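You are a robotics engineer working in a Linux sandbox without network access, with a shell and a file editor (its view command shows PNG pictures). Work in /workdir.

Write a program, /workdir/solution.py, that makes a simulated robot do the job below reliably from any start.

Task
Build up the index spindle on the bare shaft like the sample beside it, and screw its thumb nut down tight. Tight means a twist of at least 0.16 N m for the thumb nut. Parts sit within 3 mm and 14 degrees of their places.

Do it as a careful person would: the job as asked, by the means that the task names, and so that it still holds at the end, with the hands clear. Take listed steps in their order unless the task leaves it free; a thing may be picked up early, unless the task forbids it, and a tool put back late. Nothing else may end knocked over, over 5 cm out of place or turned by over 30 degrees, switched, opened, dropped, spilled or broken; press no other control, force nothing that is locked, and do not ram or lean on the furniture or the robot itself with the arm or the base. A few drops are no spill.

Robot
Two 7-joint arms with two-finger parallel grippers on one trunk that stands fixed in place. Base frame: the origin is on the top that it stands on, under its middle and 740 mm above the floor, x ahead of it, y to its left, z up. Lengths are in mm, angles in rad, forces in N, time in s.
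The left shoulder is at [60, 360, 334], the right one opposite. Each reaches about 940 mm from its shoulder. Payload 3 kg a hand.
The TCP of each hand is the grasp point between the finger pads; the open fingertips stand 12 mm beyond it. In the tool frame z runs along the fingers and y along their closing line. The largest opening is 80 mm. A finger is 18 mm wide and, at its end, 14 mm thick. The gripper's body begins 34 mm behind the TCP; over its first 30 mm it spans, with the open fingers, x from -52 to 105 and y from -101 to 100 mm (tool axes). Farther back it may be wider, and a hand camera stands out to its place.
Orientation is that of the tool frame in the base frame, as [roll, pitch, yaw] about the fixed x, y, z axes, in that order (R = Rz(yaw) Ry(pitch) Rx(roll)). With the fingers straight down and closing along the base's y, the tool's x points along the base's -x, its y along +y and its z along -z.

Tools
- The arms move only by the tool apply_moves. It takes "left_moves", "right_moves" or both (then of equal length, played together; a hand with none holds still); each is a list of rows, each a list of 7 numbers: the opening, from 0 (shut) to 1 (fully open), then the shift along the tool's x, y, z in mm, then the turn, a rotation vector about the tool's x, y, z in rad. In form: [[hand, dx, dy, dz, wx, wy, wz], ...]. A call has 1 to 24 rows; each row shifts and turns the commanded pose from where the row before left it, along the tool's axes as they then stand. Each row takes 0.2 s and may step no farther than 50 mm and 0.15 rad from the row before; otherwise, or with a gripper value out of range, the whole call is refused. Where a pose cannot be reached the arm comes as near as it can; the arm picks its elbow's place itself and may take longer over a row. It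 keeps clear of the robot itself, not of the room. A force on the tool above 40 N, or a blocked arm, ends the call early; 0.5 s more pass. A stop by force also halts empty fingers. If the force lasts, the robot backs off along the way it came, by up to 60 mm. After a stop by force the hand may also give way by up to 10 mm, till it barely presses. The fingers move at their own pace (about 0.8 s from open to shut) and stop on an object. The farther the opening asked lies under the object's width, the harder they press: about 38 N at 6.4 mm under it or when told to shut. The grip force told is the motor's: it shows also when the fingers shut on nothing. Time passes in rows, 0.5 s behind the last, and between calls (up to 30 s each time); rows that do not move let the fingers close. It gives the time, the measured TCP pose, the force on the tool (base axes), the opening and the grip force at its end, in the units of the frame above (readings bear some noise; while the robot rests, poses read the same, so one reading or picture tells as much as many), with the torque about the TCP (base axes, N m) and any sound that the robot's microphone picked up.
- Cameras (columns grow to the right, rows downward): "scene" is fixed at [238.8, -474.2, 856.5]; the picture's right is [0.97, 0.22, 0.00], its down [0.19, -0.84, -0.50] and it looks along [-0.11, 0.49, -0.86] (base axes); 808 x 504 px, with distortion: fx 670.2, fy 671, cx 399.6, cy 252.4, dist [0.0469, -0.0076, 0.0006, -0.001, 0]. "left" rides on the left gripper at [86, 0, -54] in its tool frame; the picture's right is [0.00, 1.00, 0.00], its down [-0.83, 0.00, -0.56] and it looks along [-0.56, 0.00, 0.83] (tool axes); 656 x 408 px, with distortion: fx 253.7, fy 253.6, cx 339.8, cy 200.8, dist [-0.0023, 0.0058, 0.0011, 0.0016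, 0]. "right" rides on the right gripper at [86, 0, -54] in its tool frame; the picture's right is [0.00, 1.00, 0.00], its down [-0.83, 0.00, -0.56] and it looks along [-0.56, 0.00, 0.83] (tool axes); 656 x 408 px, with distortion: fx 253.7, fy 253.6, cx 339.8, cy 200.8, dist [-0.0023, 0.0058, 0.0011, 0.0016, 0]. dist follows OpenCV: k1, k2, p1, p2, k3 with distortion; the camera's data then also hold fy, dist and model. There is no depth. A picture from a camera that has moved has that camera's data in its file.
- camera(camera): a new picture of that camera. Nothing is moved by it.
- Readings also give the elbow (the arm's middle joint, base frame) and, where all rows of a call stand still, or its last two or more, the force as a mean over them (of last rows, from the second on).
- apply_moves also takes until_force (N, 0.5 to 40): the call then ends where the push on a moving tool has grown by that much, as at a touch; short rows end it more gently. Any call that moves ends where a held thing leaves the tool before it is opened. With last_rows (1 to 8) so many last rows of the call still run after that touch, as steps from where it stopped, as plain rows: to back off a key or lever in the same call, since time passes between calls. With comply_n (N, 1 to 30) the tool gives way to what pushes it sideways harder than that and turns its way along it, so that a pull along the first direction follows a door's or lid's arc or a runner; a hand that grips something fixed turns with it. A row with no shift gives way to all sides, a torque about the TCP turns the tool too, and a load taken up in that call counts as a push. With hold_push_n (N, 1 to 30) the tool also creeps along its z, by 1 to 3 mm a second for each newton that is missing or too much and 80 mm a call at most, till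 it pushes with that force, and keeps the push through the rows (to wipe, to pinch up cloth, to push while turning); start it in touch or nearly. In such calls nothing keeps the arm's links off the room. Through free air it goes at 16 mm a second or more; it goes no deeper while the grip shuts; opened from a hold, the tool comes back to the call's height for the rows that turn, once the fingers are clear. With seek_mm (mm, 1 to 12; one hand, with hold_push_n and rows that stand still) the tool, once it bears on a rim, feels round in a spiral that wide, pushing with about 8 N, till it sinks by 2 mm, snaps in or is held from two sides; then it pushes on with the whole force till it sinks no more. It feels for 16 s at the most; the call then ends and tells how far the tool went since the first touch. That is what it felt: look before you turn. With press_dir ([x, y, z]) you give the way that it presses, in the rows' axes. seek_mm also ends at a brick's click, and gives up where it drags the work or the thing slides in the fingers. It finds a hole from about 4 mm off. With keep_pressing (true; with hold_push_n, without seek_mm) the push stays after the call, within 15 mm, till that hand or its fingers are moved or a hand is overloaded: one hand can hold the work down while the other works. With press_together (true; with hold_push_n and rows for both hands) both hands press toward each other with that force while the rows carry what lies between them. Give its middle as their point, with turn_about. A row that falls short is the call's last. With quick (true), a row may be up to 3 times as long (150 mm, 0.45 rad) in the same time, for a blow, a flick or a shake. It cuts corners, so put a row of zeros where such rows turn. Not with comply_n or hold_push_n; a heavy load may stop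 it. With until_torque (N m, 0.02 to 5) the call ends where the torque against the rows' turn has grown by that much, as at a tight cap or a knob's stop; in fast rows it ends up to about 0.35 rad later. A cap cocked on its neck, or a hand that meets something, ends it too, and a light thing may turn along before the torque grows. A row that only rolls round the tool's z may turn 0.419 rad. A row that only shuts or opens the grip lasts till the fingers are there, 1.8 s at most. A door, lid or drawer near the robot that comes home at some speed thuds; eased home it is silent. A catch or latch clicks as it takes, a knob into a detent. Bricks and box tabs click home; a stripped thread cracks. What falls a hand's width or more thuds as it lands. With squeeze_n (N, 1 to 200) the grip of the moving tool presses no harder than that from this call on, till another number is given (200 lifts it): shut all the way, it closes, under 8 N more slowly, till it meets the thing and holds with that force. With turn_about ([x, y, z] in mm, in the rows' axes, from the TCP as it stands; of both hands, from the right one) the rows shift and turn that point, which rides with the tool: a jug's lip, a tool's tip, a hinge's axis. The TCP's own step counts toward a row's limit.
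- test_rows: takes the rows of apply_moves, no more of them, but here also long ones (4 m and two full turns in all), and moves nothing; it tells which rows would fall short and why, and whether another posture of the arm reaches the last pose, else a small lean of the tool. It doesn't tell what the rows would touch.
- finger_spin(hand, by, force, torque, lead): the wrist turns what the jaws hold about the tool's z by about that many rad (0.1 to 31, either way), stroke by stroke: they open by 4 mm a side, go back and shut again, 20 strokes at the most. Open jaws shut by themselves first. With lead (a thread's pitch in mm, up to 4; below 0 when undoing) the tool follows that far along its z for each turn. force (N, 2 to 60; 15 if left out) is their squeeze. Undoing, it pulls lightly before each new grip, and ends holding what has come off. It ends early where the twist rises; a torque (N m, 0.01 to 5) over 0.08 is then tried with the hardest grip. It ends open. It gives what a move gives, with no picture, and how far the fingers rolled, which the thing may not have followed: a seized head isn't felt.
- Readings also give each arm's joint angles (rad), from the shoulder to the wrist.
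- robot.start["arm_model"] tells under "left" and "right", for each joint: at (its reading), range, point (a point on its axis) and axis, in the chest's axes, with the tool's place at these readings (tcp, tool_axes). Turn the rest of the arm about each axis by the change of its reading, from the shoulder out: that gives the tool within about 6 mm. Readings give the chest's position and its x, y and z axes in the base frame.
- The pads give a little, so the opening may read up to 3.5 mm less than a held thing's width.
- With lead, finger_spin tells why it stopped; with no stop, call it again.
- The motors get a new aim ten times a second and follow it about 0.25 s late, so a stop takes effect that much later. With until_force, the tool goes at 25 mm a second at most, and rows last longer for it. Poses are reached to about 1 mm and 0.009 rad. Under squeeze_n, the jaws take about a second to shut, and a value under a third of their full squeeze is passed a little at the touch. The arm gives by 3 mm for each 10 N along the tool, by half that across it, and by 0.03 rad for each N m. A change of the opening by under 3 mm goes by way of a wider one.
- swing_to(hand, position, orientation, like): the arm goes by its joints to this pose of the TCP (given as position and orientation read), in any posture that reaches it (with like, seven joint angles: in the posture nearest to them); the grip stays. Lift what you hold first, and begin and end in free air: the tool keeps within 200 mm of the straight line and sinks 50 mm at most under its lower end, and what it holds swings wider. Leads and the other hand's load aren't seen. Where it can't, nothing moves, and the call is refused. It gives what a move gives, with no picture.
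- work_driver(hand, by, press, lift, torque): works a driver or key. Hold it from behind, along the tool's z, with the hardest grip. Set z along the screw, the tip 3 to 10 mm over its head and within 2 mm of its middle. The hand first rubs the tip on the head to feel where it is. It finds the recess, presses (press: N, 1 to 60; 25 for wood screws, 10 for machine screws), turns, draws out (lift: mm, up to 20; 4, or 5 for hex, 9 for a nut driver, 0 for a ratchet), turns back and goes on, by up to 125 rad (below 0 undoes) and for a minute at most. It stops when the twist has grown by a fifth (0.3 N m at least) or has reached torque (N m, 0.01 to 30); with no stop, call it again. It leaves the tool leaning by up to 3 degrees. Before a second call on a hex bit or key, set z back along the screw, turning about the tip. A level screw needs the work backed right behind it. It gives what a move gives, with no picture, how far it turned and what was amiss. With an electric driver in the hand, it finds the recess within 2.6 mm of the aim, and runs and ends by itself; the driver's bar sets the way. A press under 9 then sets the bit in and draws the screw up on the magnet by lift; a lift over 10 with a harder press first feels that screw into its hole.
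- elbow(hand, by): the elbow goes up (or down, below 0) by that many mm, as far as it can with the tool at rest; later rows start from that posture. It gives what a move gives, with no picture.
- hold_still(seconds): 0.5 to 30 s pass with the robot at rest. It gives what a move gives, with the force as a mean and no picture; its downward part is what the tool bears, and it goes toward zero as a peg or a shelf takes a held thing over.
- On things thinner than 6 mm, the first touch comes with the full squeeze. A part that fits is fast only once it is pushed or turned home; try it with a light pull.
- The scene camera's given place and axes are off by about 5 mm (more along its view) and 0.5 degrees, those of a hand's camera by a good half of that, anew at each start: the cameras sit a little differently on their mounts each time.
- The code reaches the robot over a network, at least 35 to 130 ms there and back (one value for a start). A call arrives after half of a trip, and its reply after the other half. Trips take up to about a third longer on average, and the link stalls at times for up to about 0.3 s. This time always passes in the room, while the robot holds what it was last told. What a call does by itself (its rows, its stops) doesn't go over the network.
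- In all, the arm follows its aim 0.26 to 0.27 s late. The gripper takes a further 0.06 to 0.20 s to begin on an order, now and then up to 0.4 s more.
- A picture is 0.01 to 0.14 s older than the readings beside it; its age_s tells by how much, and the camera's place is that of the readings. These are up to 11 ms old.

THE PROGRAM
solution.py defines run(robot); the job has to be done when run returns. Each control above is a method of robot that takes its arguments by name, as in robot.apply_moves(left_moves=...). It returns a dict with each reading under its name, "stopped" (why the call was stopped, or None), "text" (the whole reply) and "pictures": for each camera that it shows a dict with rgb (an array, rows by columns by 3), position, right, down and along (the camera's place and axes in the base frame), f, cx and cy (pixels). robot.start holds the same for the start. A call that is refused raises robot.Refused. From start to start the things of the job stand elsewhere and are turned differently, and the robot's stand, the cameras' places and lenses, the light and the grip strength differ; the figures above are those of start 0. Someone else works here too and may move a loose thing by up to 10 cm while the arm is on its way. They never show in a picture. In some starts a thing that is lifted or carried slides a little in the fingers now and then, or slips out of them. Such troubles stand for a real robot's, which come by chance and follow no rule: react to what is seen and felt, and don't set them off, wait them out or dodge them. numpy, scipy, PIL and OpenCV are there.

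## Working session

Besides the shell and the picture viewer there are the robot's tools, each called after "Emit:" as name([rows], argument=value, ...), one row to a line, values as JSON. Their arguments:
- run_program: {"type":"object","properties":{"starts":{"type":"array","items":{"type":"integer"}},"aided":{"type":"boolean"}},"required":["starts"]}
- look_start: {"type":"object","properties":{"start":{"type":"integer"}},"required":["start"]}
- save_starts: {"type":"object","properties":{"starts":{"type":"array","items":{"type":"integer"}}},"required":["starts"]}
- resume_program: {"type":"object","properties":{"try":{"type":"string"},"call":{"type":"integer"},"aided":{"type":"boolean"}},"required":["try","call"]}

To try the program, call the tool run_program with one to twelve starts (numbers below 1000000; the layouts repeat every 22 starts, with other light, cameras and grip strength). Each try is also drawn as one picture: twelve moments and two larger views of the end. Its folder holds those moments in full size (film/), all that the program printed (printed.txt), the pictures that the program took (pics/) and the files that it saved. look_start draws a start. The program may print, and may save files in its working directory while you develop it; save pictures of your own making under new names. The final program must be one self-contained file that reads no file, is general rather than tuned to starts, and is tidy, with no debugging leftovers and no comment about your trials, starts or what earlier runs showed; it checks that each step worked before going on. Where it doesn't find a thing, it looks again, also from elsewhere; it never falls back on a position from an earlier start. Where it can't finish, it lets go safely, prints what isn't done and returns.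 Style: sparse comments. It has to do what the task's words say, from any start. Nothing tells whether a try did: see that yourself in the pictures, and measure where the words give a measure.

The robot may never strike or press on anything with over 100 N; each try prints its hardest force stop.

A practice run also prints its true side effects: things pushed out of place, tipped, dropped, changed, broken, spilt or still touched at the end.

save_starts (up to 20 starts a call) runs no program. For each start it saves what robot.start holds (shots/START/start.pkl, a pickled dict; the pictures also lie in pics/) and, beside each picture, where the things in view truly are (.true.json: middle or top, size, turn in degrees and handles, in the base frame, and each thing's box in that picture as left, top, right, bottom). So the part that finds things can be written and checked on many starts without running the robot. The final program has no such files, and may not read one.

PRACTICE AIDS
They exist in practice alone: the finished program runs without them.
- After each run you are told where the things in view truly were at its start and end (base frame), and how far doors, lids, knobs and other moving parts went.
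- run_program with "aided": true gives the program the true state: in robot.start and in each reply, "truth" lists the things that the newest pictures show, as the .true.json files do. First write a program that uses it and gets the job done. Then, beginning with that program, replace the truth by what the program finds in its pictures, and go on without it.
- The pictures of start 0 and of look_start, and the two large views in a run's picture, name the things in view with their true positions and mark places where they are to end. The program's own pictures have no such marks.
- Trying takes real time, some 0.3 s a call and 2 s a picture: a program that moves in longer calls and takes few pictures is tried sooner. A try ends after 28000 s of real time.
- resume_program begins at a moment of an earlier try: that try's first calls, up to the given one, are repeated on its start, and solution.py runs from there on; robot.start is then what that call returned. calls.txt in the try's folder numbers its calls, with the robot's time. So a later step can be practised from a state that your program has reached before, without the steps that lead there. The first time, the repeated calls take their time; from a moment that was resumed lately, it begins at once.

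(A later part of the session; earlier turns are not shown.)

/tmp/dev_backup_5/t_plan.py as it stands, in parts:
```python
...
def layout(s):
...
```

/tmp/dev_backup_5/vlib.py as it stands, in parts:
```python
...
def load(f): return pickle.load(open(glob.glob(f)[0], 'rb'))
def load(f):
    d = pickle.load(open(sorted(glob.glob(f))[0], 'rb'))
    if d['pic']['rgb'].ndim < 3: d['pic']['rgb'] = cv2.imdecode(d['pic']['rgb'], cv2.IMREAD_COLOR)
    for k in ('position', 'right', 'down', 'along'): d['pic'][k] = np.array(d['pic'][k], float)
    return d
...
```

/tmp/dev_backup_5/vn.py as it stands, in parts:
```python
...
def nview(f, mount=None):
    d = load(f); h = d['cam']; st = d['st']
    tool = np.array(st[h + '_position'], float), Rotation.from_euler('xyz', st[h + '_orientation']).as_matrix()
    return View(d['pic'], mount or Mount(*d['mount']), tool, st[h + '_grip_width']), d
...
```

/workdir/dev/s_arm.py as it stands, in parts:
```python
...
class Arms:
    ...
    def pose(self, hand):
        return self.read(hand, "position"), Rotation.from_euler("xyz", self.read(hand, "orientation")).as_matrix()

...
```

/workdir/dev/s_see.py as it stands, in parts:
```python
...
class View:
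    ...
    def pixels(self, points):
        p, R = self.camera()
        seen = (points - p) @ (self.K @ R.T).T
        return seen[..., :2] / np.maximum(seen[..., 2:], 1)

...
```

Emit:
run_program(starts=[107,108,109,110,111,112,113,114,115,116,117,118], aided=true)

```text
start 107: the program ran to its end; ended at 702 s after 376 calls; force stops 0; side effects: none; picture: runs/042_start107/film.png
truly, at the start (base frame, mm): toothed pulley middle [22.0, 126.0, 10.0], turned 70.0 degrees; slotted disc middle [112.0, -46.0, 7.0], turned -48.0 degrees; shaft spacer middle [258.0, 17.0, 7.0], turned -73.0 degrees; sensor flag middle [200.0, -49.0, 7.0], turned 175.0 degrees; thumb nut middle [69.0, -213.0, 7.0], turned 54.0 degrees; spindle base middle [155.0, 100.0, 56.0], turned -90.0 degrees
truly, at the end (base frame, mm): toothed pulley middle [155.0, 100.0, 46.0], turned -93.0 degrees; slotted disc middle [155.0, 100.0, 63.0], turned -90.0 degrees; shaft spacer middle [155.0, 100.0, 77.0], turned 6.0 degrees; sensor flag middle [163.0, 100.0, 90.0], turned -90.0 degrees; thumb nut middle [155.0, 100.0, 105.0], turned -178.0 degrees; spindle base middle [155.0, 100.0, 56.0], turned -90.0 degrees
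49 survey [154.8 100. ] 180.0 [254.8 359.9] 446.0 pdsft missing []
88  moved pulley [ 21.4 125.8   0. ] [75.4 91.   0. ] t0 y-107 err [0.4 0.  0. ] y-85 T0
663  spin right True 16 strokes -0.03
691  twists True [0.05, 0.02, 0.04, 0.04, 0.1, 0.14, 0.15, 0.15, 0.19, 0.18, 0.25, 0.26] grip 40.1
696 TIGHT [154.9  99.6  97.3] t0 y179 err [-0.1 -0.4 -0.7] y0 T0
The spindle is built and its thumb nut is tight.

start 108: the program ran to its end; ended at 702 s after 388 calls; force stops 0; side effects: none; picture: runs/042_start108/film.png
truly, at the start (base frame, mm): toothed pulley middle [120.0, -210.0, 10.0], turned -8.0 degrees; slotted disc middle [179.0, -86.0, 7.0], turned -10.0 degrees; shaft spacer middle [68.0, 67.0, 7.0], turned -48.0 degrees; sensor flag middle [235.0, -2.0, 7.0], turned 128.0 degrees; thumb nut middle [158.0, 218.0, 7.0], turned 11.0 degrees; spindle base middle [155.0, 100.0, 56.0], turned -90.0 degrees
truly, at the end (base frame, mm): toothed pulley middle [155.0, 100.0, 46.0], turned -90.0 degrees; slotted disc middle [155.0, 100.0, 63.0], turned -93.0 degrees; shaft spacer middle [155.0, 100.0, 77.0], turned 153.0 degrees; sensor flag middle [163.0, 100.0, 90.0], turned -90.0 degrees; thumb nut middle [155.0, 100.0, 105.0], turned 20.0 degrees; spindle base middle [155.0, 100.0, 56.0], turned -90.0 degrees
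49 survey [154.8 100. ] 179.9 [255.1 359.8] 446.0 pdsft missing []
421  thread spacer True tries 3
501  start nut True tries 1 seeks 1
659  spin right True 16 strokes 0.01
692  twists True [0.2, 0.21, 0.22, 0.18, 0.17, 0.16, 0.17, 0.12, 0.06, 0.09, 0.06, 0.05, 0.01, -0.01, 0.15, 0.23, 0.26] grip 20.4
697 TIGHT [154.7  99.9  97.4] t0 y-180 err [-0.3 -0.1 -0.6] y-0 T0
The spindle is built and its thumb nut is tight.

start 109: the program ran to its end; ended at 853 s after 480 calls; force stops 0; side effects: none; picture: runs/042_start109/film.png
truly, at the start (base frame, mm): toothed pulley middle [292.0, 65.0, 10.0], turned 138.0 degrees; slotted disc middle [191.0, -25.0, 7.0], turned 131.0 degrees; shaft spacer middle [56.0, 228.0, 7.0], turned 83.0 degrees; sensor flag middle [295.0, 198.0, 7.0], turned 112.0 degrees; thumb nut middle [114.0, -182.0, 7.0], turned -63.0 degrees; spindle base middle [155.0, 100.0, 56.0], turned -90.0 degrees
truly, at the end (base frame, mm): toothed pulley middle [155.0, 100.0, 46.0], turned -92.0 degrees; slotted disc middle [155.0, 100.0, 63.0], turned -88.0 degrees; shaft spacer middle [155.0, 100.0, 77.0], turned -106.0 degrees; sensor flag middle [163.0, 100.0, 90.0], turned -90.0 degrees; thumb nut middle [155.0, 100.0, 105.0], turned -57.0 degrees; spindle base middle [155.0, 100.0, 56.0], turned -90.0 degrees
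49 survey [154.8  99.9] 180.0 [254.6 359.7] 446.0 pdsft missing []
68  RULED OUT pulley approach 1555 None
74  FIND pulley 1 views [340.5 144.9   0. ] t0 y46 err [ 0.5 -0.1  0. ] y-1 T0
266  SLIPPED at [203.2  83.9 140.1] 0.0
274  FIND spacer 1 views [260.8  61.   11. ] t88 y174 err [ 0.8  7.  -0. ] y-0 T90
340  moved spacer [260.8  61.   11. ] [259.7  47.3  11. ] t90 y174 err [-0.3 -6.7 -0. ] y-0 T90
364  set down spacer [320.7  39.5   0. ] t0 y119 err [-0.3  0.5  0. ] y0 T0
479  SLIPPED at [262.4 173.1 141.7] 0.1
487  FIND flag 1 views [257.9 172.5  -0. ] t0 y94 err [ 0.3 -0.4 -0. ] y1 T0
818  spin right True 16 strokes -0.07
843  twists True [0.09, 0.09, 0.12, 0.13, 0.2, 0.16, 0.19, 0.23, 0.21, 0.26] grip 37.7
848 TIGHT [155.   99.9  96.9] t0 y180 err [ 0.  -0.1 -1.1] y-0 T0
The spindle is built and its thumb nut is tight.

start 110: the program ran to its end; ended at 694 s after 377 calls; force stops 0; side effects: none; picture: runs/042_start110/film.png
truly, at the start (base frame, mm): toothed pulley middle [57.0, -216.0, 10.0], turned -58.0 degrees; slotted disc middle [145.0, -199.0, 7.0], turned -67.0 degrees; shaft spacer middle [285.0, 166.0, 7.0], turned 31.0 degrees; sensor flag middle [96.0, 197.0, 7.0], turned 161.0 degrees; thumb nut middle [199.0, 137.0, 7.0], turned 13.0 degrees; spindle base middle [155.0, 0.0, 56.0], turned -90.0 degrees
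truly, at the end (base frame, mm): toothed pulley middle [155.0, 0.0, 46.0], turned -91.0 degrees; slotted disc middle [154.0, 0.0, 63.0], turned -92.0 degrees; shaft spacer middle [154.0, 0.0, 77.0], turned 110.0 degrees; sensor flag middle [162.0, 0.0, 90.0], turned -90.0 degrees; thumb nut middle [155.0, 0.0, 105.0], turned 20.0 degrees; spindle base middle [155.0, 0.0, 56.0], turned -90.0 degrees
52 survey [154.7  -0. ] 180.0 [254.7 260.3] 446.0 pdsft missing []
324  moved disc [281.8   0.1   0. ] [277. -72.   0.] t0 y124 err [ 0. -0.  0.] y1 T0
661  spin right True 16 strokes -0.04
684  twists True [0.16, 0.18, 0.21, 0.25, 0.27] grip 27.9
689 TIGHT [154.3  -0.2  97.6] t0 y-180 err [-0.7 -0.2 -0.4] y-0 T0
The spindle is built and its thumb nut is tight.

start 111: the program ran to its end; ended at 701 s after 399 calls; force stops 0; side effects: none; picture: runs/042_start111/film.png
truly, at the start (base frame, mm): toothed pulley middle [235.0, 69.0, 10.0], turned 19.0 degrees; slotted disc middle [347.0, -16.0, 7.0], turned 33.0 degrees; shaft spacer middle [187.0, -174.0, 7.0], turned -140.0 degrees; sensor flag middle [159.0, 214.0, 7.0], turned -68.0 degrees; thumb nut middle [130.0, -229.0, 7.0], turned 86.0 degrees; spindle base middle [155.0, 0.0, 56.0], turned -90.0 degrees
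truly, at the end (base frame, mm): toothed pulley middle [154.0, 0.0, 46.0], turned -91.0 degrees; slotted disc middle [154.0, 0.0, 63.0], turned -91.0 degrees; shaft spacer middle [154.0, 1.0, 77.0], turned -141.0 degrees; sensor flag middle [162.0, 0.0, 90.0], turned -90.0 degrees; thumb nut middle [155.0, 0.0, 105.0], turned 95.0 degrees; spindle base middle [155.0, 0.0, 56.0], turned -90.0 degrees
52 survey [154.8  -0. ] 180.0 [255. 260.] 446.0 pdsft missing []
85  moved pulley [234.9  68.7   0. ] [255.    9.2   0. ] t0 y-78 err [-0.   0.2  0. ] y0 T0
187  thread pulley True tries 2
269  thread disc True tries 2
489  start nut True tries 1 seeks 1
665  spin left True 16 strokes 0.08
691  twists True [0.13, 0.13, 0.08, 0.04, 0.15, 0.17, 0.19, 0.21, 0.26] grip 37.9
696 TIGHT [154.3  -0.   97.7] t0 y-180 err [-0.7 -0.  -0.3] y0 T0
The spindle is built and its thumb nut is tight.

start 112: the program ran to its end; ended at 438 s after 166 calls; force stops 0; side effects: none; picture: runs/042_start112/film.png
truly, at the start (base frame, mm): toothed pulley middle [221.0, -146.0, 10.0], turned 47.0 degrees; slotted disc middle [269.0, 90.0, 7.0], turned 66.0 degrees; shaft spacer middle [144.0, 191.0, 7.0], turned 148.0 degrees; sensor flag middle [201.0, 182.0, 7.0], turned -84.0 degrees; thumb nut middle [290.0, -41.0, 7.0], turned 3.0 degrees; spindle base middle [155.0, 50.0, 56.0], turned -90.0 degrees
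truly, at the end (base frame, mm): toothed pulley middle [155.0, 50.0, 46.0], turned -91.0 degrees; slotted disc middle [155.0, 50.0, 63.0], turned -91.0 degrees; shaft spacer middle [133.0, 282.0, 7.0], turned 156.0 degrees; sensor flag middle [201.0, 182.0, 7.0], turned -84.0 degrees; thumb nut middle [290.0, -41.0, 7.0], turned 3.0 degrees; spindle base middle [155.0, 50.0, 56.0], turned -90.0 degrees
81.7   0. ] t0 y-71 err [-0.  -0.3  0. ] y-0 T0
296  FIND spacer 1 views [133.1 282.    0. ] t0 y-180 err [0.1 0.  0. ] y0 T0
296  NO PLAN [133.1 282.    0. ] t0 y-180 err [0.1 0.  0. ] y0 T0
319  FIND spacer 1 views [133.4 281.8   0. ] t0 y-47 err [ 0.4 -0.2  0. ] y-0 T0
319  NO PLAN [133.4 281.8   0. ] t0 y-47 err [ 0.4 -0.2  0. ] y-0 T0
341  FIND spacer 1 views [133.1 282.    0. ] t0 y166 err [ 0.1 -0.   0. ] y0 T0
341  NO PLAN [133.1 282.    0. ] t0 y166 err [ 0.1 -0.   0. ] y0 T0
360  FIND spacer 1 views [133.1 281.8  -0. ] t0 y163 err [ 0.1 -0.2 -0. ] y0 T0
360  RAKE [133.1 281.8  -0. ] t0 y163 err [ 0.1 -0.2 -0. ] y0 T0 right 2.5
387  RULED OUT spacer way_for 1573 None
387  NO PLAN [132.8 281.8   0. ] t0 y-137 err [-0.2 -0.2  0. ] y0 T0
416  FIND spacer 1 views [133.3 282.2   0. ] t0 y150 err [0.3 0.2 0. ] y0 T0
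416  NO PLAN [133.3 282.2   0. ] t0 y150 err [0.3 0.2 0. ] y0 T0
Traceback (most recent call last):
  File "solution.py", line 1908, in _
    try: go()
         ~~^^
  File "solution.py", line 1774, in <lambda>
    old = getattr(cls, name); setattr(cls, name, lambda self, *a, **k: f(lambda: old(self, *a, **k), self, *a, **k))
                                                                                 ~~~^^^^^^^^^^^^^^^
  File "solution.py", line 1512, in build
    self.fit(part)
    ~~~~~~~~^^^^^^
  File "solution.py", line 1774, in <lambda>
    old = getattr(cls, name); setattr(cls, name, lambda self, *a, **k: f(lambda: old(self, *a, **k), self, *a, **k))
                                                                       ~^^^^^^^^^^^^^^^^^^^^^^^^^^^^^^^^^^^^^^^^^^^
  File "solution.py", line 1856, in _
    DEV['tag'] = part.name.split()[-1]; go(); note('FITTED', part.name, versus(part, part.pose))
                                        ~~^^
  File "solution.py", line 1774, in <lambda>
    old = getattr(cls, name); setattr(cls, name, lambda self, *a, **k: f(lambda: old(self, *a, **k), self, *a, **k))
                                                                                 ~~~^^^^^^^^^^^^^^^
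  File "solution.py", line 1523, in fit
    plan = self.approach(part)
  File "solution.py", line 1541, in approach
    raise Stuck(f"the {part.name} lies where neither hand can take it")
<run_path>.Stuck: the spacer lies where neither hand can take it
Stopped: the spacer lies where neither hand can take it.
Not done: the spacer isn't on the shaft, the flag isn't on the shaft, the thumb nut isn't on the shaft, the thumb nut isn't tight.

start 113: the program ran to its end; ended at 855 s after 441 calls; force stops 0; side effects: none; picture: runs/042_start113/film.png
truly, at the start (base frame, mm): toothed pulley middle [221.0, -138.0, 10.0], turned 60.0 degrees; slotted disc middle [178.0, -212.0, 7.0], turned 89.0 degrees; shaft spacer middle [174.0, 244.0, 7.0], turned 160.0 degrees; sensor flag middle [41.0, 146.0, 7.0], turned 147.0 degrees; thumb nut middle [314.0, 43.0, 7.0], turned 121.0 degrees; spindle base middle [155.0, 100.0, 56.0], turned -90.0 degrees
truly, at the end (base frame, mm): toothed pulley middle [155.0, 100.0, 46.0], turned -91.0 degrees; slotted disc middle [155.0, 100.0, 63.0], turned -90.0 degrees; shaft spacer middle [155.0, 100.0, 77.0], turned 158.0 degrees; sensor flag middle [162.0, 100.0, 90.0], turned -92.0 degrees; thumb nut middle [155.0, 100.0, 105.0], turned -152.0 degrees; spindle base middle [155.0, 100.0, 56.0], turned -90.0 degrees
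48 survey [154.8 100. ] 180.0 [255.  359.8] 446.0 pdsft missing []
388  RULED OUT disc approach 1565 None
816  spin right True 16 strokes -0.02
845  twists True [0.16, 0.21, 0.16, 0.19, 0.16, 0.04, 0.1, 0.03, 0.15, 0.18, 0.21, 0.25, 0.25] grip 30.1
850 TIGHT [154.5  99.9  97.3] t0 y179 err [-0.5 -0.1 -0.7] y0 T0
The spindle is built and its thumb nut is tight.

start 114: the program ran to its end; ended at 594 s after 345 calls; force stops 0; side effects: none; picture: runs/042_start114/film.png
truly, at the start (base frame, mm): toothed pulley middle [162.0, 201.0, 10.0], turned -155.0 degrees; slotted disc middle [157.0, -146.0, 7.0], turned 127.0 degrees; shaft spacer middle [119.0, -11.0, 7.0], turned 54.0 degrees; sensor flag middle [254.0, 131.0, 7.0], turned 64.0 degrees; thumb nut middle [320.0, -44.0, 7.0], turned 131.0 degrees; spindle base middle [155.0, 100.0, 56.0], turned -90.0 degrees
truly, at the end (base frame, mm): toothed pulley middle [154.0, 100.0, 46.0], turned -92.0 degrees; slotted disc middle [155.0, 100.0, 63.0], turned -91.0 degrees; shaft spacer middle [155.0, 100.0, 77.0], turned 54.0 degrees; sensor flag middle [163.0, 100.0, 90.0], turned -91.0 degrees; thumb nut middle [155.0, 100.0, 105.0], turned -138.0 degrees; spindle base middle [155.0, 100.0, 56.0], turned -90.0 degrees
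50 survey [154.6 100.1] 180.0 [255.  360.1] 446.0 pdsft missing []
101  thread pulley True tries 2
362  moved thumb nut [319.7 -44.5   0. ] [245.5 -16.1   0. ] t0 y170 err [-0.5 -0.1  0. ] y0 T0
547  spin right True 16 strokes 0.02
584  twists True [0.03, 0.02, 0.04, 0.08, 0.08, 0.14, 0.14, 0.16, 0.21, 0.21, 0.23, 0.2, 0.14, 0.13, 0.08, 0.09, 0.06, 0.03, 0.18, 0.29] grip 22.5
589 TIGHT [154.2  99.6  97.2] t0 y-180 err [-0.8 -0.4 -0.8] y0 T0
The spindle is built and its thumb nut is tight.

start 115: the program ran to its end; ended at 701 s after 379 calls; force stops 0; side effects: none; picture: runs/042_start115/film.png
truly, at the start (base frame, mm): toothed pulley middle [310.0, -59.0, 10.0], turned 65.0 degrees; slotted disc middle [112.0, -129.0, 7.0], turned -115.0 degrees; shaft spacer middle [162.0, 255.0, 7.0], turned 71.0 degrees; thumb nut middle [30.0, -165.0, 7.0], turned -174.0 degrees; spindle base middle [155.0, 0.0, 56.0], turned -90.0 degrees
truly, at the end (base frame, mm): toothed pulley middle [155.0, 0.0, 46.0], turned -92.0 degrees; slotted disc middle [155.0, 1.0, 63.0], turned -90.0 degrees; shaft spacer middle [155.0, 1.0, 77.0], turned 150.0 degrees; sensor flag middle [162.0, 1.0, 90.0], turned -90.0 degrees; thumb nut middle [155.0, 0.0, 105.0], turned -166.0 degrees; spindle base middle [155.0, 0.0, 56.0], turned -90.0 degrees
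51 survey [154.9  -0.1] 179.9 [255.  259.8] 446.0 pdsft missing []
668  spin left True 16 strokes 0.15
690  twists True [0.17, 0.18, 0.16, 0.17, 0.23, 0.24] grip 28.7
695 TIGHT [154.8   0.1  97.4] t0 y179 err [-0.2  0.1 -0.6] y0 T0
The spindle is built and its thumb nut is tight.

start 116: the program ran to its end; ended at 504 s after 265 calls; force stops 0; side effects: none; picture: runs/042_start116/film.png
truly, at the start (base frame, mm): toothed pulley middle [128.0, -78.0, 10.0], turned 15.0 degrees; slotted disc middle [261.0, 2.0, 7.0], turned -18.0 degrees; shaft spacer middle [15.0, 212.0, 7.0], turned -134.0 degrees; sensor flag middle [78.0, 214.0, 7.0], turned -102.0 degrees; thumb nut middle [54.0, -192.0, 7.0], turned 73.0 degrees; spindle base middle [155.0, 100.0, 56.0], turned -90.0 degrees
truly, at the end (base frame, mm): toothed pulley middle [155.0, 100.0, 46.0], turned -91.0 degrees; slotted disc middle [155.0, 100.0, 63.0], turned -91.0 degrees; shaft spacer middle [155.0, 100.0, 77.0], turned -93.0 degrees; thumb nut middle [54.0, -192.0, 7.0], turned 73.0 degrees; spindle base middle [155.0, 100.0, 56.0], turned -90.0 degrees
46 survey [154.8  99.9] 180.0 [254.9 359.8] 446.0 pdsft missing []
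105  thread pulley True tries 2
283  RULED OUT flag approach 1555 None
498  FIND flag 20 views None true [ 67.  298.1   0. ] t0
Traceback (most recent call last):
  File "solution.py", line 1908, in _
    try: go()
         ~~^^
  File "solution.py", line 1774, in <lambda>
    old = getattr(cls, name); setattr(cls, name, lambda self, *a, **k: f(lambda: old(self, *a, **k), self, *a, **k))
                                                                                 ~~~^^^^^^^^^^^^^^^
  File "solution.py", line 1512, in build
    self.fit(part)
    ~~~~~~~~^^^^^^
  File "solution.py", line 1774, in <lambda>
    old = getattr(cls, name); setattr(cls, name, lambda self, *a, **k: f(lambda: old(self, *a, **k), self, *a, **k))
                                                                       ~^^^^^^^^^^^^^^^^^^^^^^^^^^^^^^^^^^^^^^^^^^^
  File "solution.py", line 1856, in _
    DEV['tag'] = part.name.split()[-1]; go(); note('FITTED', part.name, versus(part, part.pose))
                                        ~~^^
  File "solution.py", line 1774, in <lambda>
    old = getattr(cls, name); setattr(cls, name, lambda self, *a, **k: f(lambda: old(self, *a, **k), self, *a, **k))
                                                                                 ~~~^^^^^^^^^^^^^^^
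  File "solution.py", line 1519, in fit
    self.eyes.find(part, self.arms.hand)
    ~~~~~~~~~~~~~~^^^^^^^^^^^^^^^^^^^^^^
  File "solution.py", line 1774, in <lambda>
    old = getattr(cls, name); setattr(cls, name, lambda self, *a, **k: f(lambda: old(self, *a, **k), self, *a, **k))
                                                                       ~^^^^^^^^^^^^^^^^^^^^^^^^^^^^^^^^^^^^^^^^^^^
  File "solution.py", line 1832, in _
    try: go()
         ~~^^
  File "solution.py", line 1774, in <lambda>
    old = getattr(cls, name); setattr(cls, name, lambda self, *a, **k: f(lambda: old(self, *a, **k), self, *a, **k))
                                                                                 ~~~^^^^^^^^^^^^^^^
  File "solution.py", line 1471, in find
    raise Stuck(f"the {part.name} wasn't found")
<run_path>.Stuck: the flag wasn't found
Stopped: the flag wasn't found.
Not done: the flag isn't on the shaft, the thumb nut isn't on the shaft, the thumb nut isn't tight.

start 117: the program ran to its end; ended at 614 s after 370 calls; force stops 0; side effects: none; picture: runs/042_start117/film.png
truly, at the start (base frame, mm): toothed pulley middle [241.0, -227.0, 10.0], turned 47.0 degrees; slotted disc middle [298.0, 21.0, 7.0], turned -7.0 degrees; shaft spacer middle [227.0, 143.0, 7.0], turned -38.0 degrees; sensor flag middle [62.0, 161.0, 7.0], turned -84.0 degrees; thumb nut middle [136.0, 115.0, 7.0], turned -175.0 degrees; spindle base middle [155.0, 0.0, 56.0], turned -90.0 degrees
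truly, at the end (base frame, mm): toothed pulley middle [156.0, 0.0, 46.0], turned -92.0 degrees; slotted disc middle [155.0, 0.0, 63.0], turned -90.0 degrees; shaft spacer middle [155.0, 0.0, 77.0], turned -40.0 degrees; sensor flag middle [163.0, 0.0, 90.0], turned -91.0 degrees; thumb nut middle [156.0, 0.0, 105.0], turned -171.0 degrees; spindle base middle [156.0, 0.0, 56.0], turned -91.0 degrees
48 survey [154.9  -0. ] 180.0 [254.7 259.7] 446.0 pdsft missing []
138  SLIPPED at [ 202.7 -125.    49. ] 0.4
145  FIND pulley 1 views [ 205.3 -134.2    0. ] t0 y-94 err [-0.7 -0.2  0. ] y-1 T0
166  SLIPPED at [ 205.4 -134.4   48.9] 0.0
173  FIND pulley 1 views [ 209.3 -129.4    0. ] t0 y-79 err [-0.7 -0.4  0. ] y1 T0
252  thread disc True tries 2
579  spin right True 16 strokes -0.08
604  twists True [0.13, 0.15, 0.2, 0.14, 0.21, 0.22, 0.24, 0.29] grip 40.6
610 TIGHT [155.5   0.4  97.5] t0 y180 err [-0.5  0.4 -0.5] y0 T0
The spindle is built and its thumb nut is tight.

start 118: the program ran to its end; ended at 727 s after 424 calls; force stops 0; side effects: none; picture: runs/042_start118/film.png
truly, at the start (base frame, mm): toothed pulley middle [94.0, -120.0, 10.0], turned -66.0 degrees; slotted disc middle [73.0, -214.0, 7.0], turned -99.0 degrees; shaft spacer middle [124.0, 149.0, 7.0], turned -12.0 degrees; sensor flag middle [278.0, 17.0, 7.0], turned -117.0 degrees; thumb nut middle [190.0, -197.0, 7.0], turned -41.0 degrees; spindle base middle [155.0, 0.0, 56.0], turned -90.0 degrees
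truly, at the end (base frame, mm): toothed pulley middle [155.0, 0.0, 46.0], turned -95.0 degrees; slotted disc middle [155.0, 0.0, 63.0], turned -95.0 degrees; shaft spacer middle [154.0, 0.0, 77.0], turned -15.0 degrees; sensor flag middle [162.0, 0.0, 90.0], turned -93.0 degrees; thumb nut middle [155.0, 0.0, 105.0], turned -135.0 degrees; spindle base middle [155.0, 0.0, 56.0], turned -90.0 degrees
56 survey [154.8   0. ] 180.0 [254.7 260. ] 448.0 pdsft missing []
317  SLIPPED at [124.4 148.8  45.4] 0.0
324  FIND spacer 1 views [125.  146.8   0. ] t0 y-28 err [-0.  -0.2  0. ] y0 T0
342  SLIPPED at [129.8 121.1  45.9] 0.1
349  FIND spacer 1 views [128.3 146.    0. ] t0 y119 err [ 0.3 -0.   0. ] y-0 T0
385  thread spacer True tries 2
679  spin left True 17 strokes 0.0
717  twists True [0.0, -0.01, 0.03, 0.06, 0.06, 0.09, 0.07, 0.09, 0.16, 0.12, 0.07, -0.08, 0.02, 0.17, 0.18, 0.14, 0.18, 0.25, 0.27] grip 21.1
722 TIGHT [154.6   0.   97.4] t0 y-179 err [-0.4  0.  -0.6] y0 T0
The spindle is built and its thumb nut is tight.
```

```bash
cd /workdir/runs/042_start112; grep -n "spacer\|TEST" trace.txt | cut -c1-420 | head -40; ls *.pkl | tail -12; cd ../042_start116; grep -n "flag" trace.txt | cut -c1-200 | head -40; ls *.pkl | tail -23 | head -8
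```

```text
14:52.6   spacer [143.7 190.5   0. ] t0 y-103 err [-0.3 -0.5  0. ] y-0 T0
54:235.1 plan spacer [143.2 190.    0. ] t0 y114 err [-0.8 -1.   0. ] y0 T0 right m20 p0.00 Grasp direct 1s
56:271.7    rec spacer 0.96 [133.  281.7   0. ] t0 y-71 err [-0.  -0.3  0. ] y-0 T0
57:271.7   notice spacer True [133.  281.7   0. ] t0 y-71 err [-0.  -0.3  0. ] y-0 T0
58:271.7 plan spacer [133.  281.7   0. ] t0 y-71 err [-0.  -0.3  0. ] y-0 T0 None 16s
60:296.1    rec spacer 0.84 [133.1 282.    0. ] t0 y-180 err [0.1 0.  0. ] y0 T0
61:296.1   notice spacer True [133.1 282.    0. ] t0 y-180 err [0.1 0.  0. ] y0 T0
62:296.1 plan spacer [133.1 282.    0. ] t0 y-180 err [0.1 0.  0. ] y0 T0 None 19s
64:318.7    rec spacer 0.85 [133.4 281.8   0. ] t0 y-47 err [ 0.4 -0.2  0. ] y-0 T0
65:318.7   notice spacer True [133.4 281.8   0. ] t0 y-47 err [ 0.4 -0.2  0. ] y-0 T0
66:318.7 plan spacer [133.4 281.8   0. ] t0 y-47 err [ 0.4 -0.2  0. ] y-0 T0 None 19s
68:340.9    rec spacer 0.85 [133.1 282.    0. ] t0 y166 err [ 0.1 -0.   0. ] y0 T0
69:340.9   notice spacer True [133.1 282.    0. ] t0 y166 err [ 0.1 -0.   0. ] y0 T0
70:340.9 plan spacer [133.1 282.    0. ] t0 y166 err [ 0.1 -0.   0. ] y0 T0 None 16s
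72:360.4    rec spacer 0.85 [133.1 281.8  -0. ] t0 y163 err [ 0.1 -0.2 -0. ] y0 T0
73:360.4   notice spacer True [133.1 281.8  -0. ] t0 y163 err [ 0.1 -0.2 -0. ] y0 T0
74:360.4 plan spacer [133.1 281.8  -0. ] t0 y163 err [ 0.1 -0.2 -0. ] y0 T0 right m3 p-0.39 Rake aside 17s
76:386.8    rec spacer 0.92 [132.8 281.8   0. ] t0 y-137 err [-0.2 -0.2  0. ] y0 T0
77:386.8   notice spacer True [132.8 281.8   0. ] t0 y-137 err [-0.2 -0.2  0. ] y0 T0
78:386.8 TEST right hand would fall short: row 2 (row 2: the arm would meet the robot's body; short by 13.0 mm and 0.0 rad; another posture of the arm reaches the last pose)
80:386.8 plan spacer [132.8 281.8   0. ] t0 y-137 err [-0.2 -0.2  0. ] y0 T0 None 17s
82:415.7    rec spacer 0.90 [133.3 282.2   0. ] t0 y150 err [0.3 0.2 0. ] y0 T0
83:415.7   notice spacer True [133.3 282.2   0. ] t0 y150 err [0.3 0.2 0. ] y0 T0
84:415.7 plan spacer [133.3 282.2   0. ] t0 y150 err [0.3 0.2 0. ] y0 T0 None 17s
p017_pulley_inspect.pkl
p018_disc_approach.pkl
p019_disc_take.pkl
p020_disc_deliver.pkl
p021_disc_inspect.pkl
p022_spacer_approach.pkl
p023_spacer_find.pkl
p024_spacer_find.pkl
p025_spacer_find.pkl
p026_spacer_find.pkl
p027_spacer_approach.pkl
p028_spacer_find.pkl
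15:46.5   flag [ 70. 215.  -0.] t0 y168 err [-0.1 -0.6 -0. ] y0 T0
82:264.2 plan flag [ 70.  214.7  -0. ] t0 y168 err [-0.1 -1.  -0. ] y0 T0 right m9 p-0.25 Grasp stage 11s
84:282.9   notice flag False [ 70.  214.7  -0. ] t0 y168 err [  3.  -83.5  -0. ] y-11 T0
86:290.2   notice flag False None true [ 67.  298.1   0. ] t0
87:290.2   on shaft flag False None true [ 67.  298.1   0. ] t0 
89:300.1   notice flag False None true [ 67.  298.1   0. ] t0
90:300.1   on shaft flag False None true [ 67.  298.1   0. ] t0 
92:309.1   notice flag False None true [ 67.  298.1   0. ] t0
93:309.1   on shaft flag False None true [ 67.  298.1   0. ] t0 
95:317.1   notice flag False None true [ 67.  298.1   0. ] t0
96:317.1   on shaft flag False None true [ 67.  298.1   0. ] t0 
98:323.8   notice flag False None true [ 67.  298.1   0. ] t0
99:323.8   on shaft flag False None true [ 67.  298.1   0. ] t0 
101:330.6   notice flag False None true [ 67.  298.1   0. ] t0
102:330.6   on shaft flag False None true [ 67.  298.1   0. ] t0 
104:335.5   notice flag False None true [ 67.  298.1   0. ] t0
105:335.5   on shaft flag False None true [ 67.  298.1   0. ] t0 
107:367.1   notice flag False None true [ 67.  298.1   0. ] t0
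108:367.1   on shaft flag False None true [ 67.  298.1   0. ] t0 
110:371.2   notice flag False None true [ 67.  298.1   0. ] t0
111:371.2   on shaft flag False None true [ 67.  298.1   0. ] t0 
113:375.7   notice flag False None true [ 67.  298.1   0. ] t0
114:375.7   on shaft flag False None true [ 67.  298.1   0. ] t0 
116:383.7   notice flag False None true [ 67.  298.1   0. ] t0
117:383.7   on shaft flag False None true [ 67.  298.1   0. ] t0 
119:394.6   notice flag False None true [ 67.  298.1   0. ] t0
120:394.6   on shaft flag False None true [ 67.  298.1   0. ] t0 
122:433.0   notice flag False None true [ 67.  298.1   0. ] t0
123:433.0   on shaft flag False None true [ 67.  298.1   0. ] t0 
125:438.2   notice flag False None true [ 67.  298.1   0. ] t0
126:438.2   on shaft flag False None true [ 67.  298.1   0. ] t0 
128:444.3   notice flag False None true [ 67.  298.1   0. ] t0
129:444.3   on shaft flag False None true [ 67.  298.1   0. ] t0 
131:449.0   notice flag False None true [ 67.  298.1   0. ] t0
132:449.0   on shaft flag False None true [ 67.  298.1   0. ] t0 
134:458.7   notice flag False None true [ 67.  298.1   0. ] t0
135:458.7   on shaft flag False None true [ 67.  298.1   0. ] t0 
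137:464.2   notice flag False None true [ 67.  298.1   0. ] t0
138:464.2   on shaft flag False None true [ 67.  298.1   0. ] t0 
140:494.1   notice flag False None true [ 67.  298.1   0. ] t0
p022_spacer_deliver.pkl
p023_spacer_inspect.pkl
p024_flag_approach.pkl
p025_flag_find.pkl
p026_flag_find.pkl
p027_flag_find.pkl
p028_flag_find.pkl
p029_flag_find.pkl
```

```bash
cd /workdir/dev; cat > t_x.py <<'E'
from vn import *
ims = []
fs = sorted(glob.glob('../runs/042_start116/p*flag*.pkl'))
seen = [f for f in fs if 'flag' in load(f)['seen']]; print([(f[-22:], load(f)['T']['flag']['centre']) for f in seen])
for f in (fs[:2] + seen[:2])[:4] + sorted(glob.glob('../runs/042_start112/p*spacer*.pkl'))[-3:-1]:
    v, d = nview(f); im = np.clip(v.rgb * 1.1, 0, 255).astype(np.uint8).copy()
    cv2.circle(im, tuple(v.pixels(np.array(d['T'][d['part']]['centre'], float)).round().clip(-999, 999).astype(int).tolist()), 16, (255, 0, 255), 1)
    cv2.putText(im, f[-30:], (3, 14), 0, .45, (255, 255, 0), 1); ims.append(im)
while len(ims) < 6: ims.append(ims[0] * 0)
cv2.imwrite('/tmp/x.png', np.vstack([np.hstack(ims[k:k + 2]) for k in (0, 2, 4)])[..., ::-1])
E
python t_x.py
```

```text
[('p024_flag_approach.pkl', [75.0, 298.0, 7.0]), ('116/p025_flag_find.pkl', [75.0, 298.0, 7.0]), ('116/p026_flag_find.pkl', [75.0, 298.0, 7.0]), ('116/p027_flag_find.pkl', [75.0, 298.0, 7.0]), ('116/p028_flag_find.pkl', [75.0, 298.0, 7.0]), ('116/p029_flag_find.pkl', [75.0, 298.0, 7.0]), ('116/p030_flag_find.pkl', [75.0, 298.0, 7.0]), ('116/p031_flag_find.pkl', [75.0, 298.0, 7.0]), ('116/p032_flag_find.pkl', [75.0, 298.0, 7.0]), ('116/p033_flag_find.pkl', [75.0, 298.0, 7.0]), ('116/p034_flag_find.pkl', [75.0, 298.0, 7.0]), ('116/p035_flag_find.pkl', [75.0, 298.0, 7.0]), ('116/p036_flag_find.pkl', [75.0, 298.0,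 7.0]), ('116/p037_flag_find.pkl', [75.0, 298.0, 7.0]), ('116/p038_flag_find.pkl', [75.0, 298.0, 7.0]), ('116/p039_flag_find.pkl', [75.0, 298.0, 7.0]), ('116/p040_flag_find.pkl', [75.0, 298.0, 7.0]), ('116/p041_flag_find.pkl', [75.0, 298.0, 7.0]), ('116/p042_flag_find.pkl', [75.0, 298.0, 7.0]), ('116/p043_flag_find.pkl', [75.0, 298.0, 7.0]), ('116/p044_flag_find.pkl', [75.0, 298.0, 7.0])]
```

View /tmp/x.png

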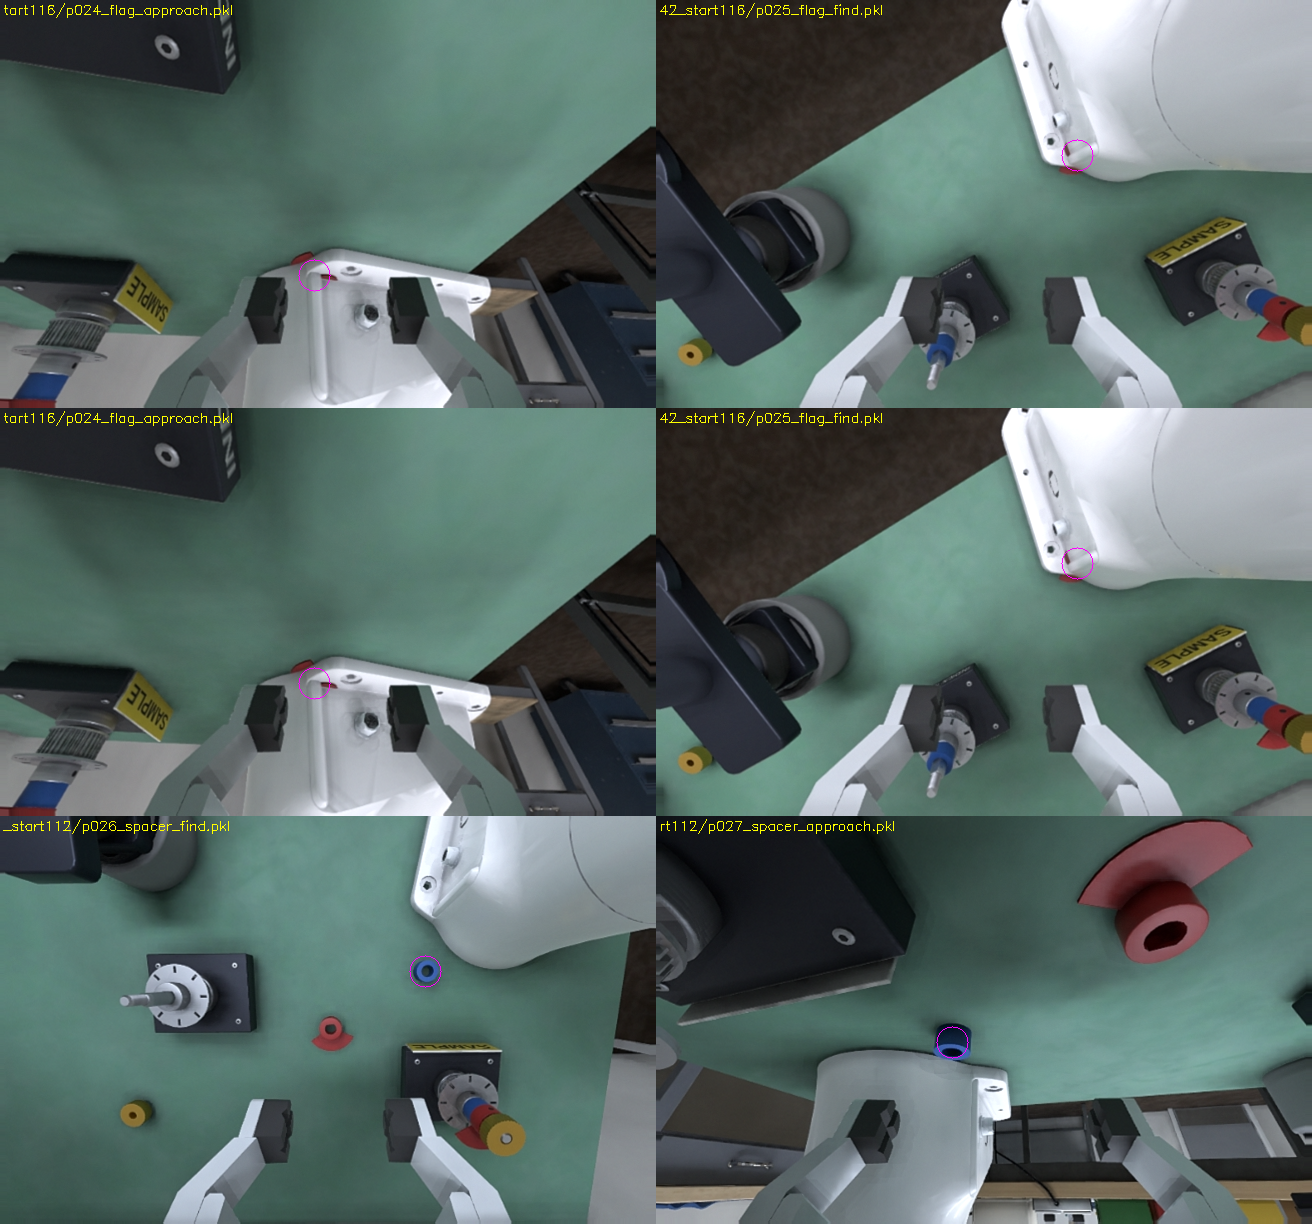

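```bash
cd /workdir/dev
cat t_mc4.py | head -50; grep -h " moved " ../runs/0{2,3,4}*/printed.txt | python -c "
import sys,re,numpy as np
D=[]
for l in sys.stdin:
    m=re.findall(r'\[([^\]]*)\]',l)
    a,b=(np.array(x.split(),float) for x in m[:2]); d=np.linalg.norm(a[:2]-b[:2])
    if d>25: D.append((d,np.degrees(np.arctan2(*(b-a)[1::-1])),l.split()[2]))
print(len(D)); print(np.sort([round(d[0]) for d in D])); print(np.histogram([d[1] for d in D],8,(-180,180))[0]); import collections; print(collections.Counter(d[2] for d in D))
"; ls -d ../runs/0{2,3,4}* | wc -l
```

```text
from t_mc import *
rng = np.random.default_rng(int(sys.argv[1])); t0 = time.time(); n = 0; out = []
while time.time() - t0 < float(sys.argv[2]):
    s = int(rng.integers(18)); b = layout(s) or layout(s + 22); k = rng.integers(5); p = b.parts[k]; home = p.pose[0][:2]
    for q in b.parts[:k]: q.pose = q.seated(b.spindle)
    kind = rng.choice(['up', 'side', 'flip'] if not p.reversible else ['up', 'side']); where = 'plate'
    for _ in range(3000):
        xy = b.spindle[:2] + rng.uniform(-90, 90, 2) if where != 'other' else rng.uniform([-30, -330], [446, 330])
        p.pose = (np.array([*xy, 0]), rot(2, rng.uniform(0, 6.28))) if kind == 'up' else tipped_pose(p, kind, xy, rng)
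        if where == 'plate':
            if to_post(p.centre * [1, 1, 0], *b.spindle[:2], 0, 20, BASE_HALF) > -4: continue
            p.pose = p.pose[0] + 21.2 * UP, p.pose[1]
        c = p.cloud(); gap = min([to_post(c, *t).min() for t in b.things(p) + REAL] + [446 - c[:, 0].max()])
        if 0 < gap < 4: break
    else: continue
    if where == 'plate': p.pose = p.pose[0] - 1.2 * UP, p.pose[1]
    t = time.time(); plan = b.plan(p, {h: PARK.copy() for h in HANDS}); n += 1; c = p.centre
    if plan is None: out.append((s, k, p.pose)); pickle.dump(out, open('/tmp/mcd%s.pkl' % sys.argv[1], 'wb'))
    print(s, where, kind, 'rel', (c[:2] - b.spindle[:2]).round(), show(p, plan, t), plan and (plan.goal, type(plan.grasp).__name__[0]), flush=True)
52
[ 25  34  39  40  44  47  48  50  52  52  53  54  59  61  63  63  64  64
  65  66  67  68  70  71  71  71  72  76  79  79  81  83  85  86  86  86
  86  87  90  90  91  91  92  92  93  97  97 100 154 231 292 302]
[ 5  9 11  4  5  3  7  8]
Counter({'pulley': 18, 'disc': 17, 'spacer': 10, 'flag': 4, 'thumb': 3})
125
```

```bash
cd /workdir/dev; head -40 e14.py; head -40 e15.py; ls -t t_probe*.py | head -3; cat $(ls -t t_probe*.py | head -1)
```

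```text
import re, pickle
np.set_printoptions(suppress=True, precision=1, linewidth=200)
def run(robot):
    job = Job(robot); a = job.arms; b = job.bench; b.wall = 446.; out = []; rng = np.random.default_rng(0)
    h = 'right'; a.make_way(h); C = np.array([60, 360, 0.]); ang = np.radians(-50); d = np.array([np.cos(ang), np.sin(ang), 0])
    for pitch in (0.9, -0.55):
        R0 = tool_axes(ang if pitch > 0 else ang + np.pi, pitch); p = C + 200 * d + 70 * UP
        Q = plain_postures(h, p + 120 * UP, R0); sp = Space(h, PARK, 446, [], 40); m = rate(sp, [(p + 120 * UP, R0), (p, R0), (p - 30 * d, R0)], Q, least=-20)[2]
        m = np.where(a.space(h).travel_room(Q) > 5, m, -np.inf); print(m.max(), a.travel(h, Q[m.argmax()]))
        for opening in (80, 0):
            a.grip(h, opening)
            for n in range(130):
                R = rot(2, rng.uniform(-1, 1)) @ R0 @ rot(1, rng.uniform(-.3, .6) if pitch > 0 else rng.uniform(-.6, .2)) @ rot(0, rng.uniform(-.6, .6)); p = C + 220 * d + rng.uniform(20, 70) * UP
                t = robot.test_rows(**{h + '_moves': a.rows(h, [a.pose(h), (p, R)] + [(p - d * s, R) for s in np.arange(1, 24) * 6])})['text']
                k = re.search(r'\(row (\d+): ([^;]*); short by ([0-9.]+) mm and ([0-9.]+)', t)
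                if k and int(k[1]) > 1: out.append(dict(p=p - d * (6 * (int(k[1]) - 1) - float(k[3])), R=R, why=k[2], opening=opening, short=float(k[3]), rad=float(k[4]), d=d))
    pickle.dump(out, open('probe.pkl', 'wb')); print(len(out))


def build(self):
    self.eyes.survey(); nut = self.bench.parts[-1]; self.fit(nut); self.tighten(nut)
Job.build = build
def spin(self, hand, nut):
    arms, lead = self.arms, PITCH * STROKE / (2 * np.pi)
    for n in range(int((nut.pose[0][2] - nut.seat) / lead) + 7):
        if not arms.roll(hand, -STROKE, 0.41):
            break
        arms.grip(hand, 0, squeeze=12); f0 = arms.read(hand, 'ft_force'); p0 = arms.pose(hand)
        r = arms.roll(hand, STROKE, 0.31, lead, until_torque=0.08, comply_n=1.5); p, R = arms.pose(hand)
        if n % 2 == 0 or not r: log(n, f0, p0[0], '->', arms.read(hand, 'ft_force'), p, 'yaw %.2f' % wrap(yaw_of(R) - yaw_of(p0[1])), 'tilt', R[:2, 2] * 57.3, r)
        if not r: return True
        arms.grip(hand, NUT_OPENING)
    return False
Job.spin = spin
t_probe9.py
t_probe8.py
t_probe7.py
exec(open('t_probe7.py').read().split('for d in D:\n    B')[0])
np.set_printoptions(suppress=True, precision=1, linewidth=220)
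def ring_d(c, r=105, lo=31, hi=151):
    side = np.hypot(c[..., 0] - 60, c[..., 1] - 360) - r; ax = np.maximum(c[..., 2] - hi, lo - c[..., 2])
    return np.hypot(np.maximum(side, 0), np.maximum(ax, 0)) + np.minimum(np.maximum(side, ax), 0)
rows = []
for d in D:
    B = hand_balls(d['opening']); c = d['p'] + B[:, :3] @ d['R'].T; room = ring_d(c) - B[:, 3]; k = room.argmin()
    rows.append((tuple(B[k].round()) if k < len(HAND_BODY) else 'finger', room[k], d['R'].T @ -d['d']))
G = collections.defaultdict(list)
for k, r, u in rows: G[k if k == 'finger' else (float(k[0]), float(abs(k[1])), float(k[2]), float(k[3]))].append(r)
for k, v in sorted(G.items(), key=lambda kv: -len(kv[1])): print(k, len(v), np.percentile(v, [0, 10, 50, 90, 100]))
cam = [(r, u) for k, r, u in rows if k != 'finger' and k[0] == 92]
for r, u in sorted(cam, key=lambda x: np.arctan2(x[1][2], x[1][0]))[::3]: print('%.1f' % r, u * 100)
```

```bash
cd /workdir/dev; cat t_mc.py | head -30; cat > t_mc5.py <<'E'
from t_plan import *
rng = np.random.default_rng(0); R = []
for s in range(22):
    b = layout(s) or layout(s + 22)
    if b is None: continue
    for k, p in enumerate(b.parts):
        for _ in range(300):
            a, d = rng.uniform(0, 6.283), rng.uniform(35, 100); xy = p.pose[0][:2] + d * np.array([np.cos(a), np.sin(a)])
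            if xy[0] < -25: continue
            R.append((k, np.hypot(xy[0] - 60, abs(xy[1]) - 360), *xy))
R = np.array(R); w = np.array([18, 17, 10, 4, 3.])[R[:, 0].astype(int)]
for lo, hi in ((0, 90), (90, 100), (100, 105), (105, 110), (110, 115), (115, 120), (120, 130), (130, 140)):
    m = (R[:, 1] >= lo) & (R[:, 1] < hi); print(lo, hi, '%.2f%%' % (100 * m.mean()), 'weighted %.2f%%' % (100 * w[m].sum() / w.sum()))
E
python t_mc5.py; ls ../runs/*/probe.pkl; cat t_probe7.py | head -20
```

```text
from t_plan import *
from t_tip import tipped_pose, rest
REAL = FEET[:1] + [post for x, y, _ in SHOULDER.values() for post in ((x, y, 72, 140), (x - 62, y, 0, 16, (93, 95)))]
def free(b, p): 
    c = p.cloud(); return min(to_post(c, *t).min() for t in b.things(p) + REAL) > 2 and c[:, 0].max() < 446 and c[:, 0].min() > -50
def easy(b, p):
    G = [Grasp.upright(p, tool_axes(y, t)) for y in np.arange(24) * np.pi / 12 for t in (0, .25, -.25, .5, -.45)]
    return (b.hand_room(p, G) > 2.9).sum()
if __name__ == '__main__':
  rng = np.random.default_rng(int(sys.argv[1])); L = {s: s for s in range(22) if s != 18}; n = hard = 0; t0 = time.time(); out = []
  while time.time() - t0 < float(sys.argv[2]):
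    s = int(rng.choice(list(L))); b = layout(s) or layout(s + 22); k = rng.integers(5); p = b.parts[k]
    for q in b.parts[:k]: q.pose = q.seated(b.spindle)
    at, R = p.pose
    while True:
        p.pose = at + ring(rng.uniform(50, 100), 0, rng.uniform(0, 6.283)), R
        if free(b, p): break
    n += 1; e = easy(b, p)
    if e > 25: continue
    t = time.time(); plan = b.plan(p, {h: PARK.copy() for h in HANDS}); hard += 1
    if plan is None or plan.merit < 4:
        c = p.pose[0]; out.append((s, k, p.pose)); pickle.dump(out, open('/tmp/mc%s.pkl' % sys.argv[1], 'wb'))
        print(n, hard, s, 'by', b.spindle[1], show(p, plan, t), 'easy', e, 'r_arm %.0f r_post %.0f' % (np.hypot(c[0] - 60, abs(c[1]) - 360), np.hypot(*c[:2])), flush=True)
  print('total', n, hard)
0 90 1.35% weighted 1.31%
90 100 0.95% weighted 0.86%
100 105 0.61% weighted 0.61%
105 110 0.74% weighted 0.72%
110 115 0.76% weighted 0.72%
115 120 0.84% weighted 0.76%
120 130 1.93% weighted 1.84%
130 140 2.13% weighted 2.06%
../runs/012_start2/probe.pkl
../runs/016_start2/probe.pkl
../runs/032_start2/probe.pkl
for f in ('s_kin', 's_see', 's_plan'): exec(open(f + '.py').read())
import pickle, collections
np.set_printoptions(suppress=True, precision=0, linewidth=220)
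D = pickle.load(open('../runs/032_start2/probe.pkl', 'rb')); print(collections.Counter((d['why'], d['opening']) for d in D))
D = [d for d in D if 'body' in d['why']]
for d in D:
    B = hand_balls(d['opening']); c = d['p'] + B[:, :3] @ d['R'].T; room = to_post(c, 60, 360, 101, 146) - B[:, 3]
    d['body'], d['fing'], d['r'] = room[:len(HAND_BODY)].min(), room[len(HAND_BODY):].min(), np.hypot(*(d['p'][:2] - (60, 360)))
for op in (80, 0):
    E = sorted([d for d in D if d['opening'] == op], key=lambda d: d['fing'])
    for k in ('fing', 'body', 'r', 'short'): print(op, k, np.array([d[k] for d in E[:45]]))
    print('max body', np.sort([d['body'] for d in E])[-30:])
```

```bash
cd /workdir/dev; export OMP_NUM_THREADS=1; sed -i 's/^for d in D:$/for d in D:/' t_probe7.py; python t_probe9.py 2>&1 | head -20; tail -5 ../runs/042_start112/calls.txt | cut -c1-300; grep -n "test_rows" ../runs/042_start112/calls.txt | tail -1 | cut -c1-900
```

```text
Counter({("the arm would meet the robot's body", 80): 249, ("the arm would meet the robot's body", 0): 243, ('joint 6 at its end (1 is at the shoulder)', 80): 1, ('joint 5 at its end (1 is at the shoulder)', 80): 1, ('the arm would meet the other arm', 80): 1, ('joint 5 at its end (1 is at the shoulder)', 0): 1, ('joint 2, 6 at its end (1 is at the shoulder)', 0): 1, ('the arm would meet the other arm', 0): 1})
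finger 282 [-2.1 -0.4  2.4  4.1 12.6]
(92.0, 0.0, -64.0, 19.0) 62 [-6.6 -5.  -2.4 -0.1 14.2]
(-45.0, 10.0, -52.0, 9.0) 59 [-1.1 -0.1  1.   2.4  3.3]
(-12.0, 95.0, -40.0, 6.0) 56 [-6.2 -5.4 -3.8 -0.7  2.3]
(12.0, 95.0, -40.0, 6.0) 24 [-6.3 -5.4 -3.7  2.7 40.9]
(-12.0, 83.0, -40.0, 6.0) 4 [-2.6 -2.5 -2.  -1.6 -1.5]
(0.0, 84.0, -52.0, 18.0) 3 [-4.  -3.8 -3.2 -0.4  0.2]
(-16.0, 72.0, -118.0, 19.0) 1 [-0.3 -0.3 -0.3 -0.3 -0.3]
(-12.0, 71.0, -40.0, 6.0) 1 [0.7 0.7 0.7 0.7 0.7]
-0.6 [61.  75.2 25. ]
-2.0 [66.  66.9 34.2]
-4.4 [ 81.3 -20.6  54.5]
-0.9 [53.9 74.2 39.9]
-1.7 [57.9 68.1 44.9]
-4.1 [77.5  8.9 62.6]
-2.7 [ 70.8 -38.7  59.1]
-2.4 [ 57.1 -66.7  47.9]
-1.7 [68.2 41.2 60.4]
-4.8 [69.3 28.8 66.1]
162 415.8 s camera
163 435.2 s apply_moves
164 436.4 s apply_moves
165 437.2 s apply_moves
166 437.9 s apply_moves
157:157 388.8 s test_rows
```

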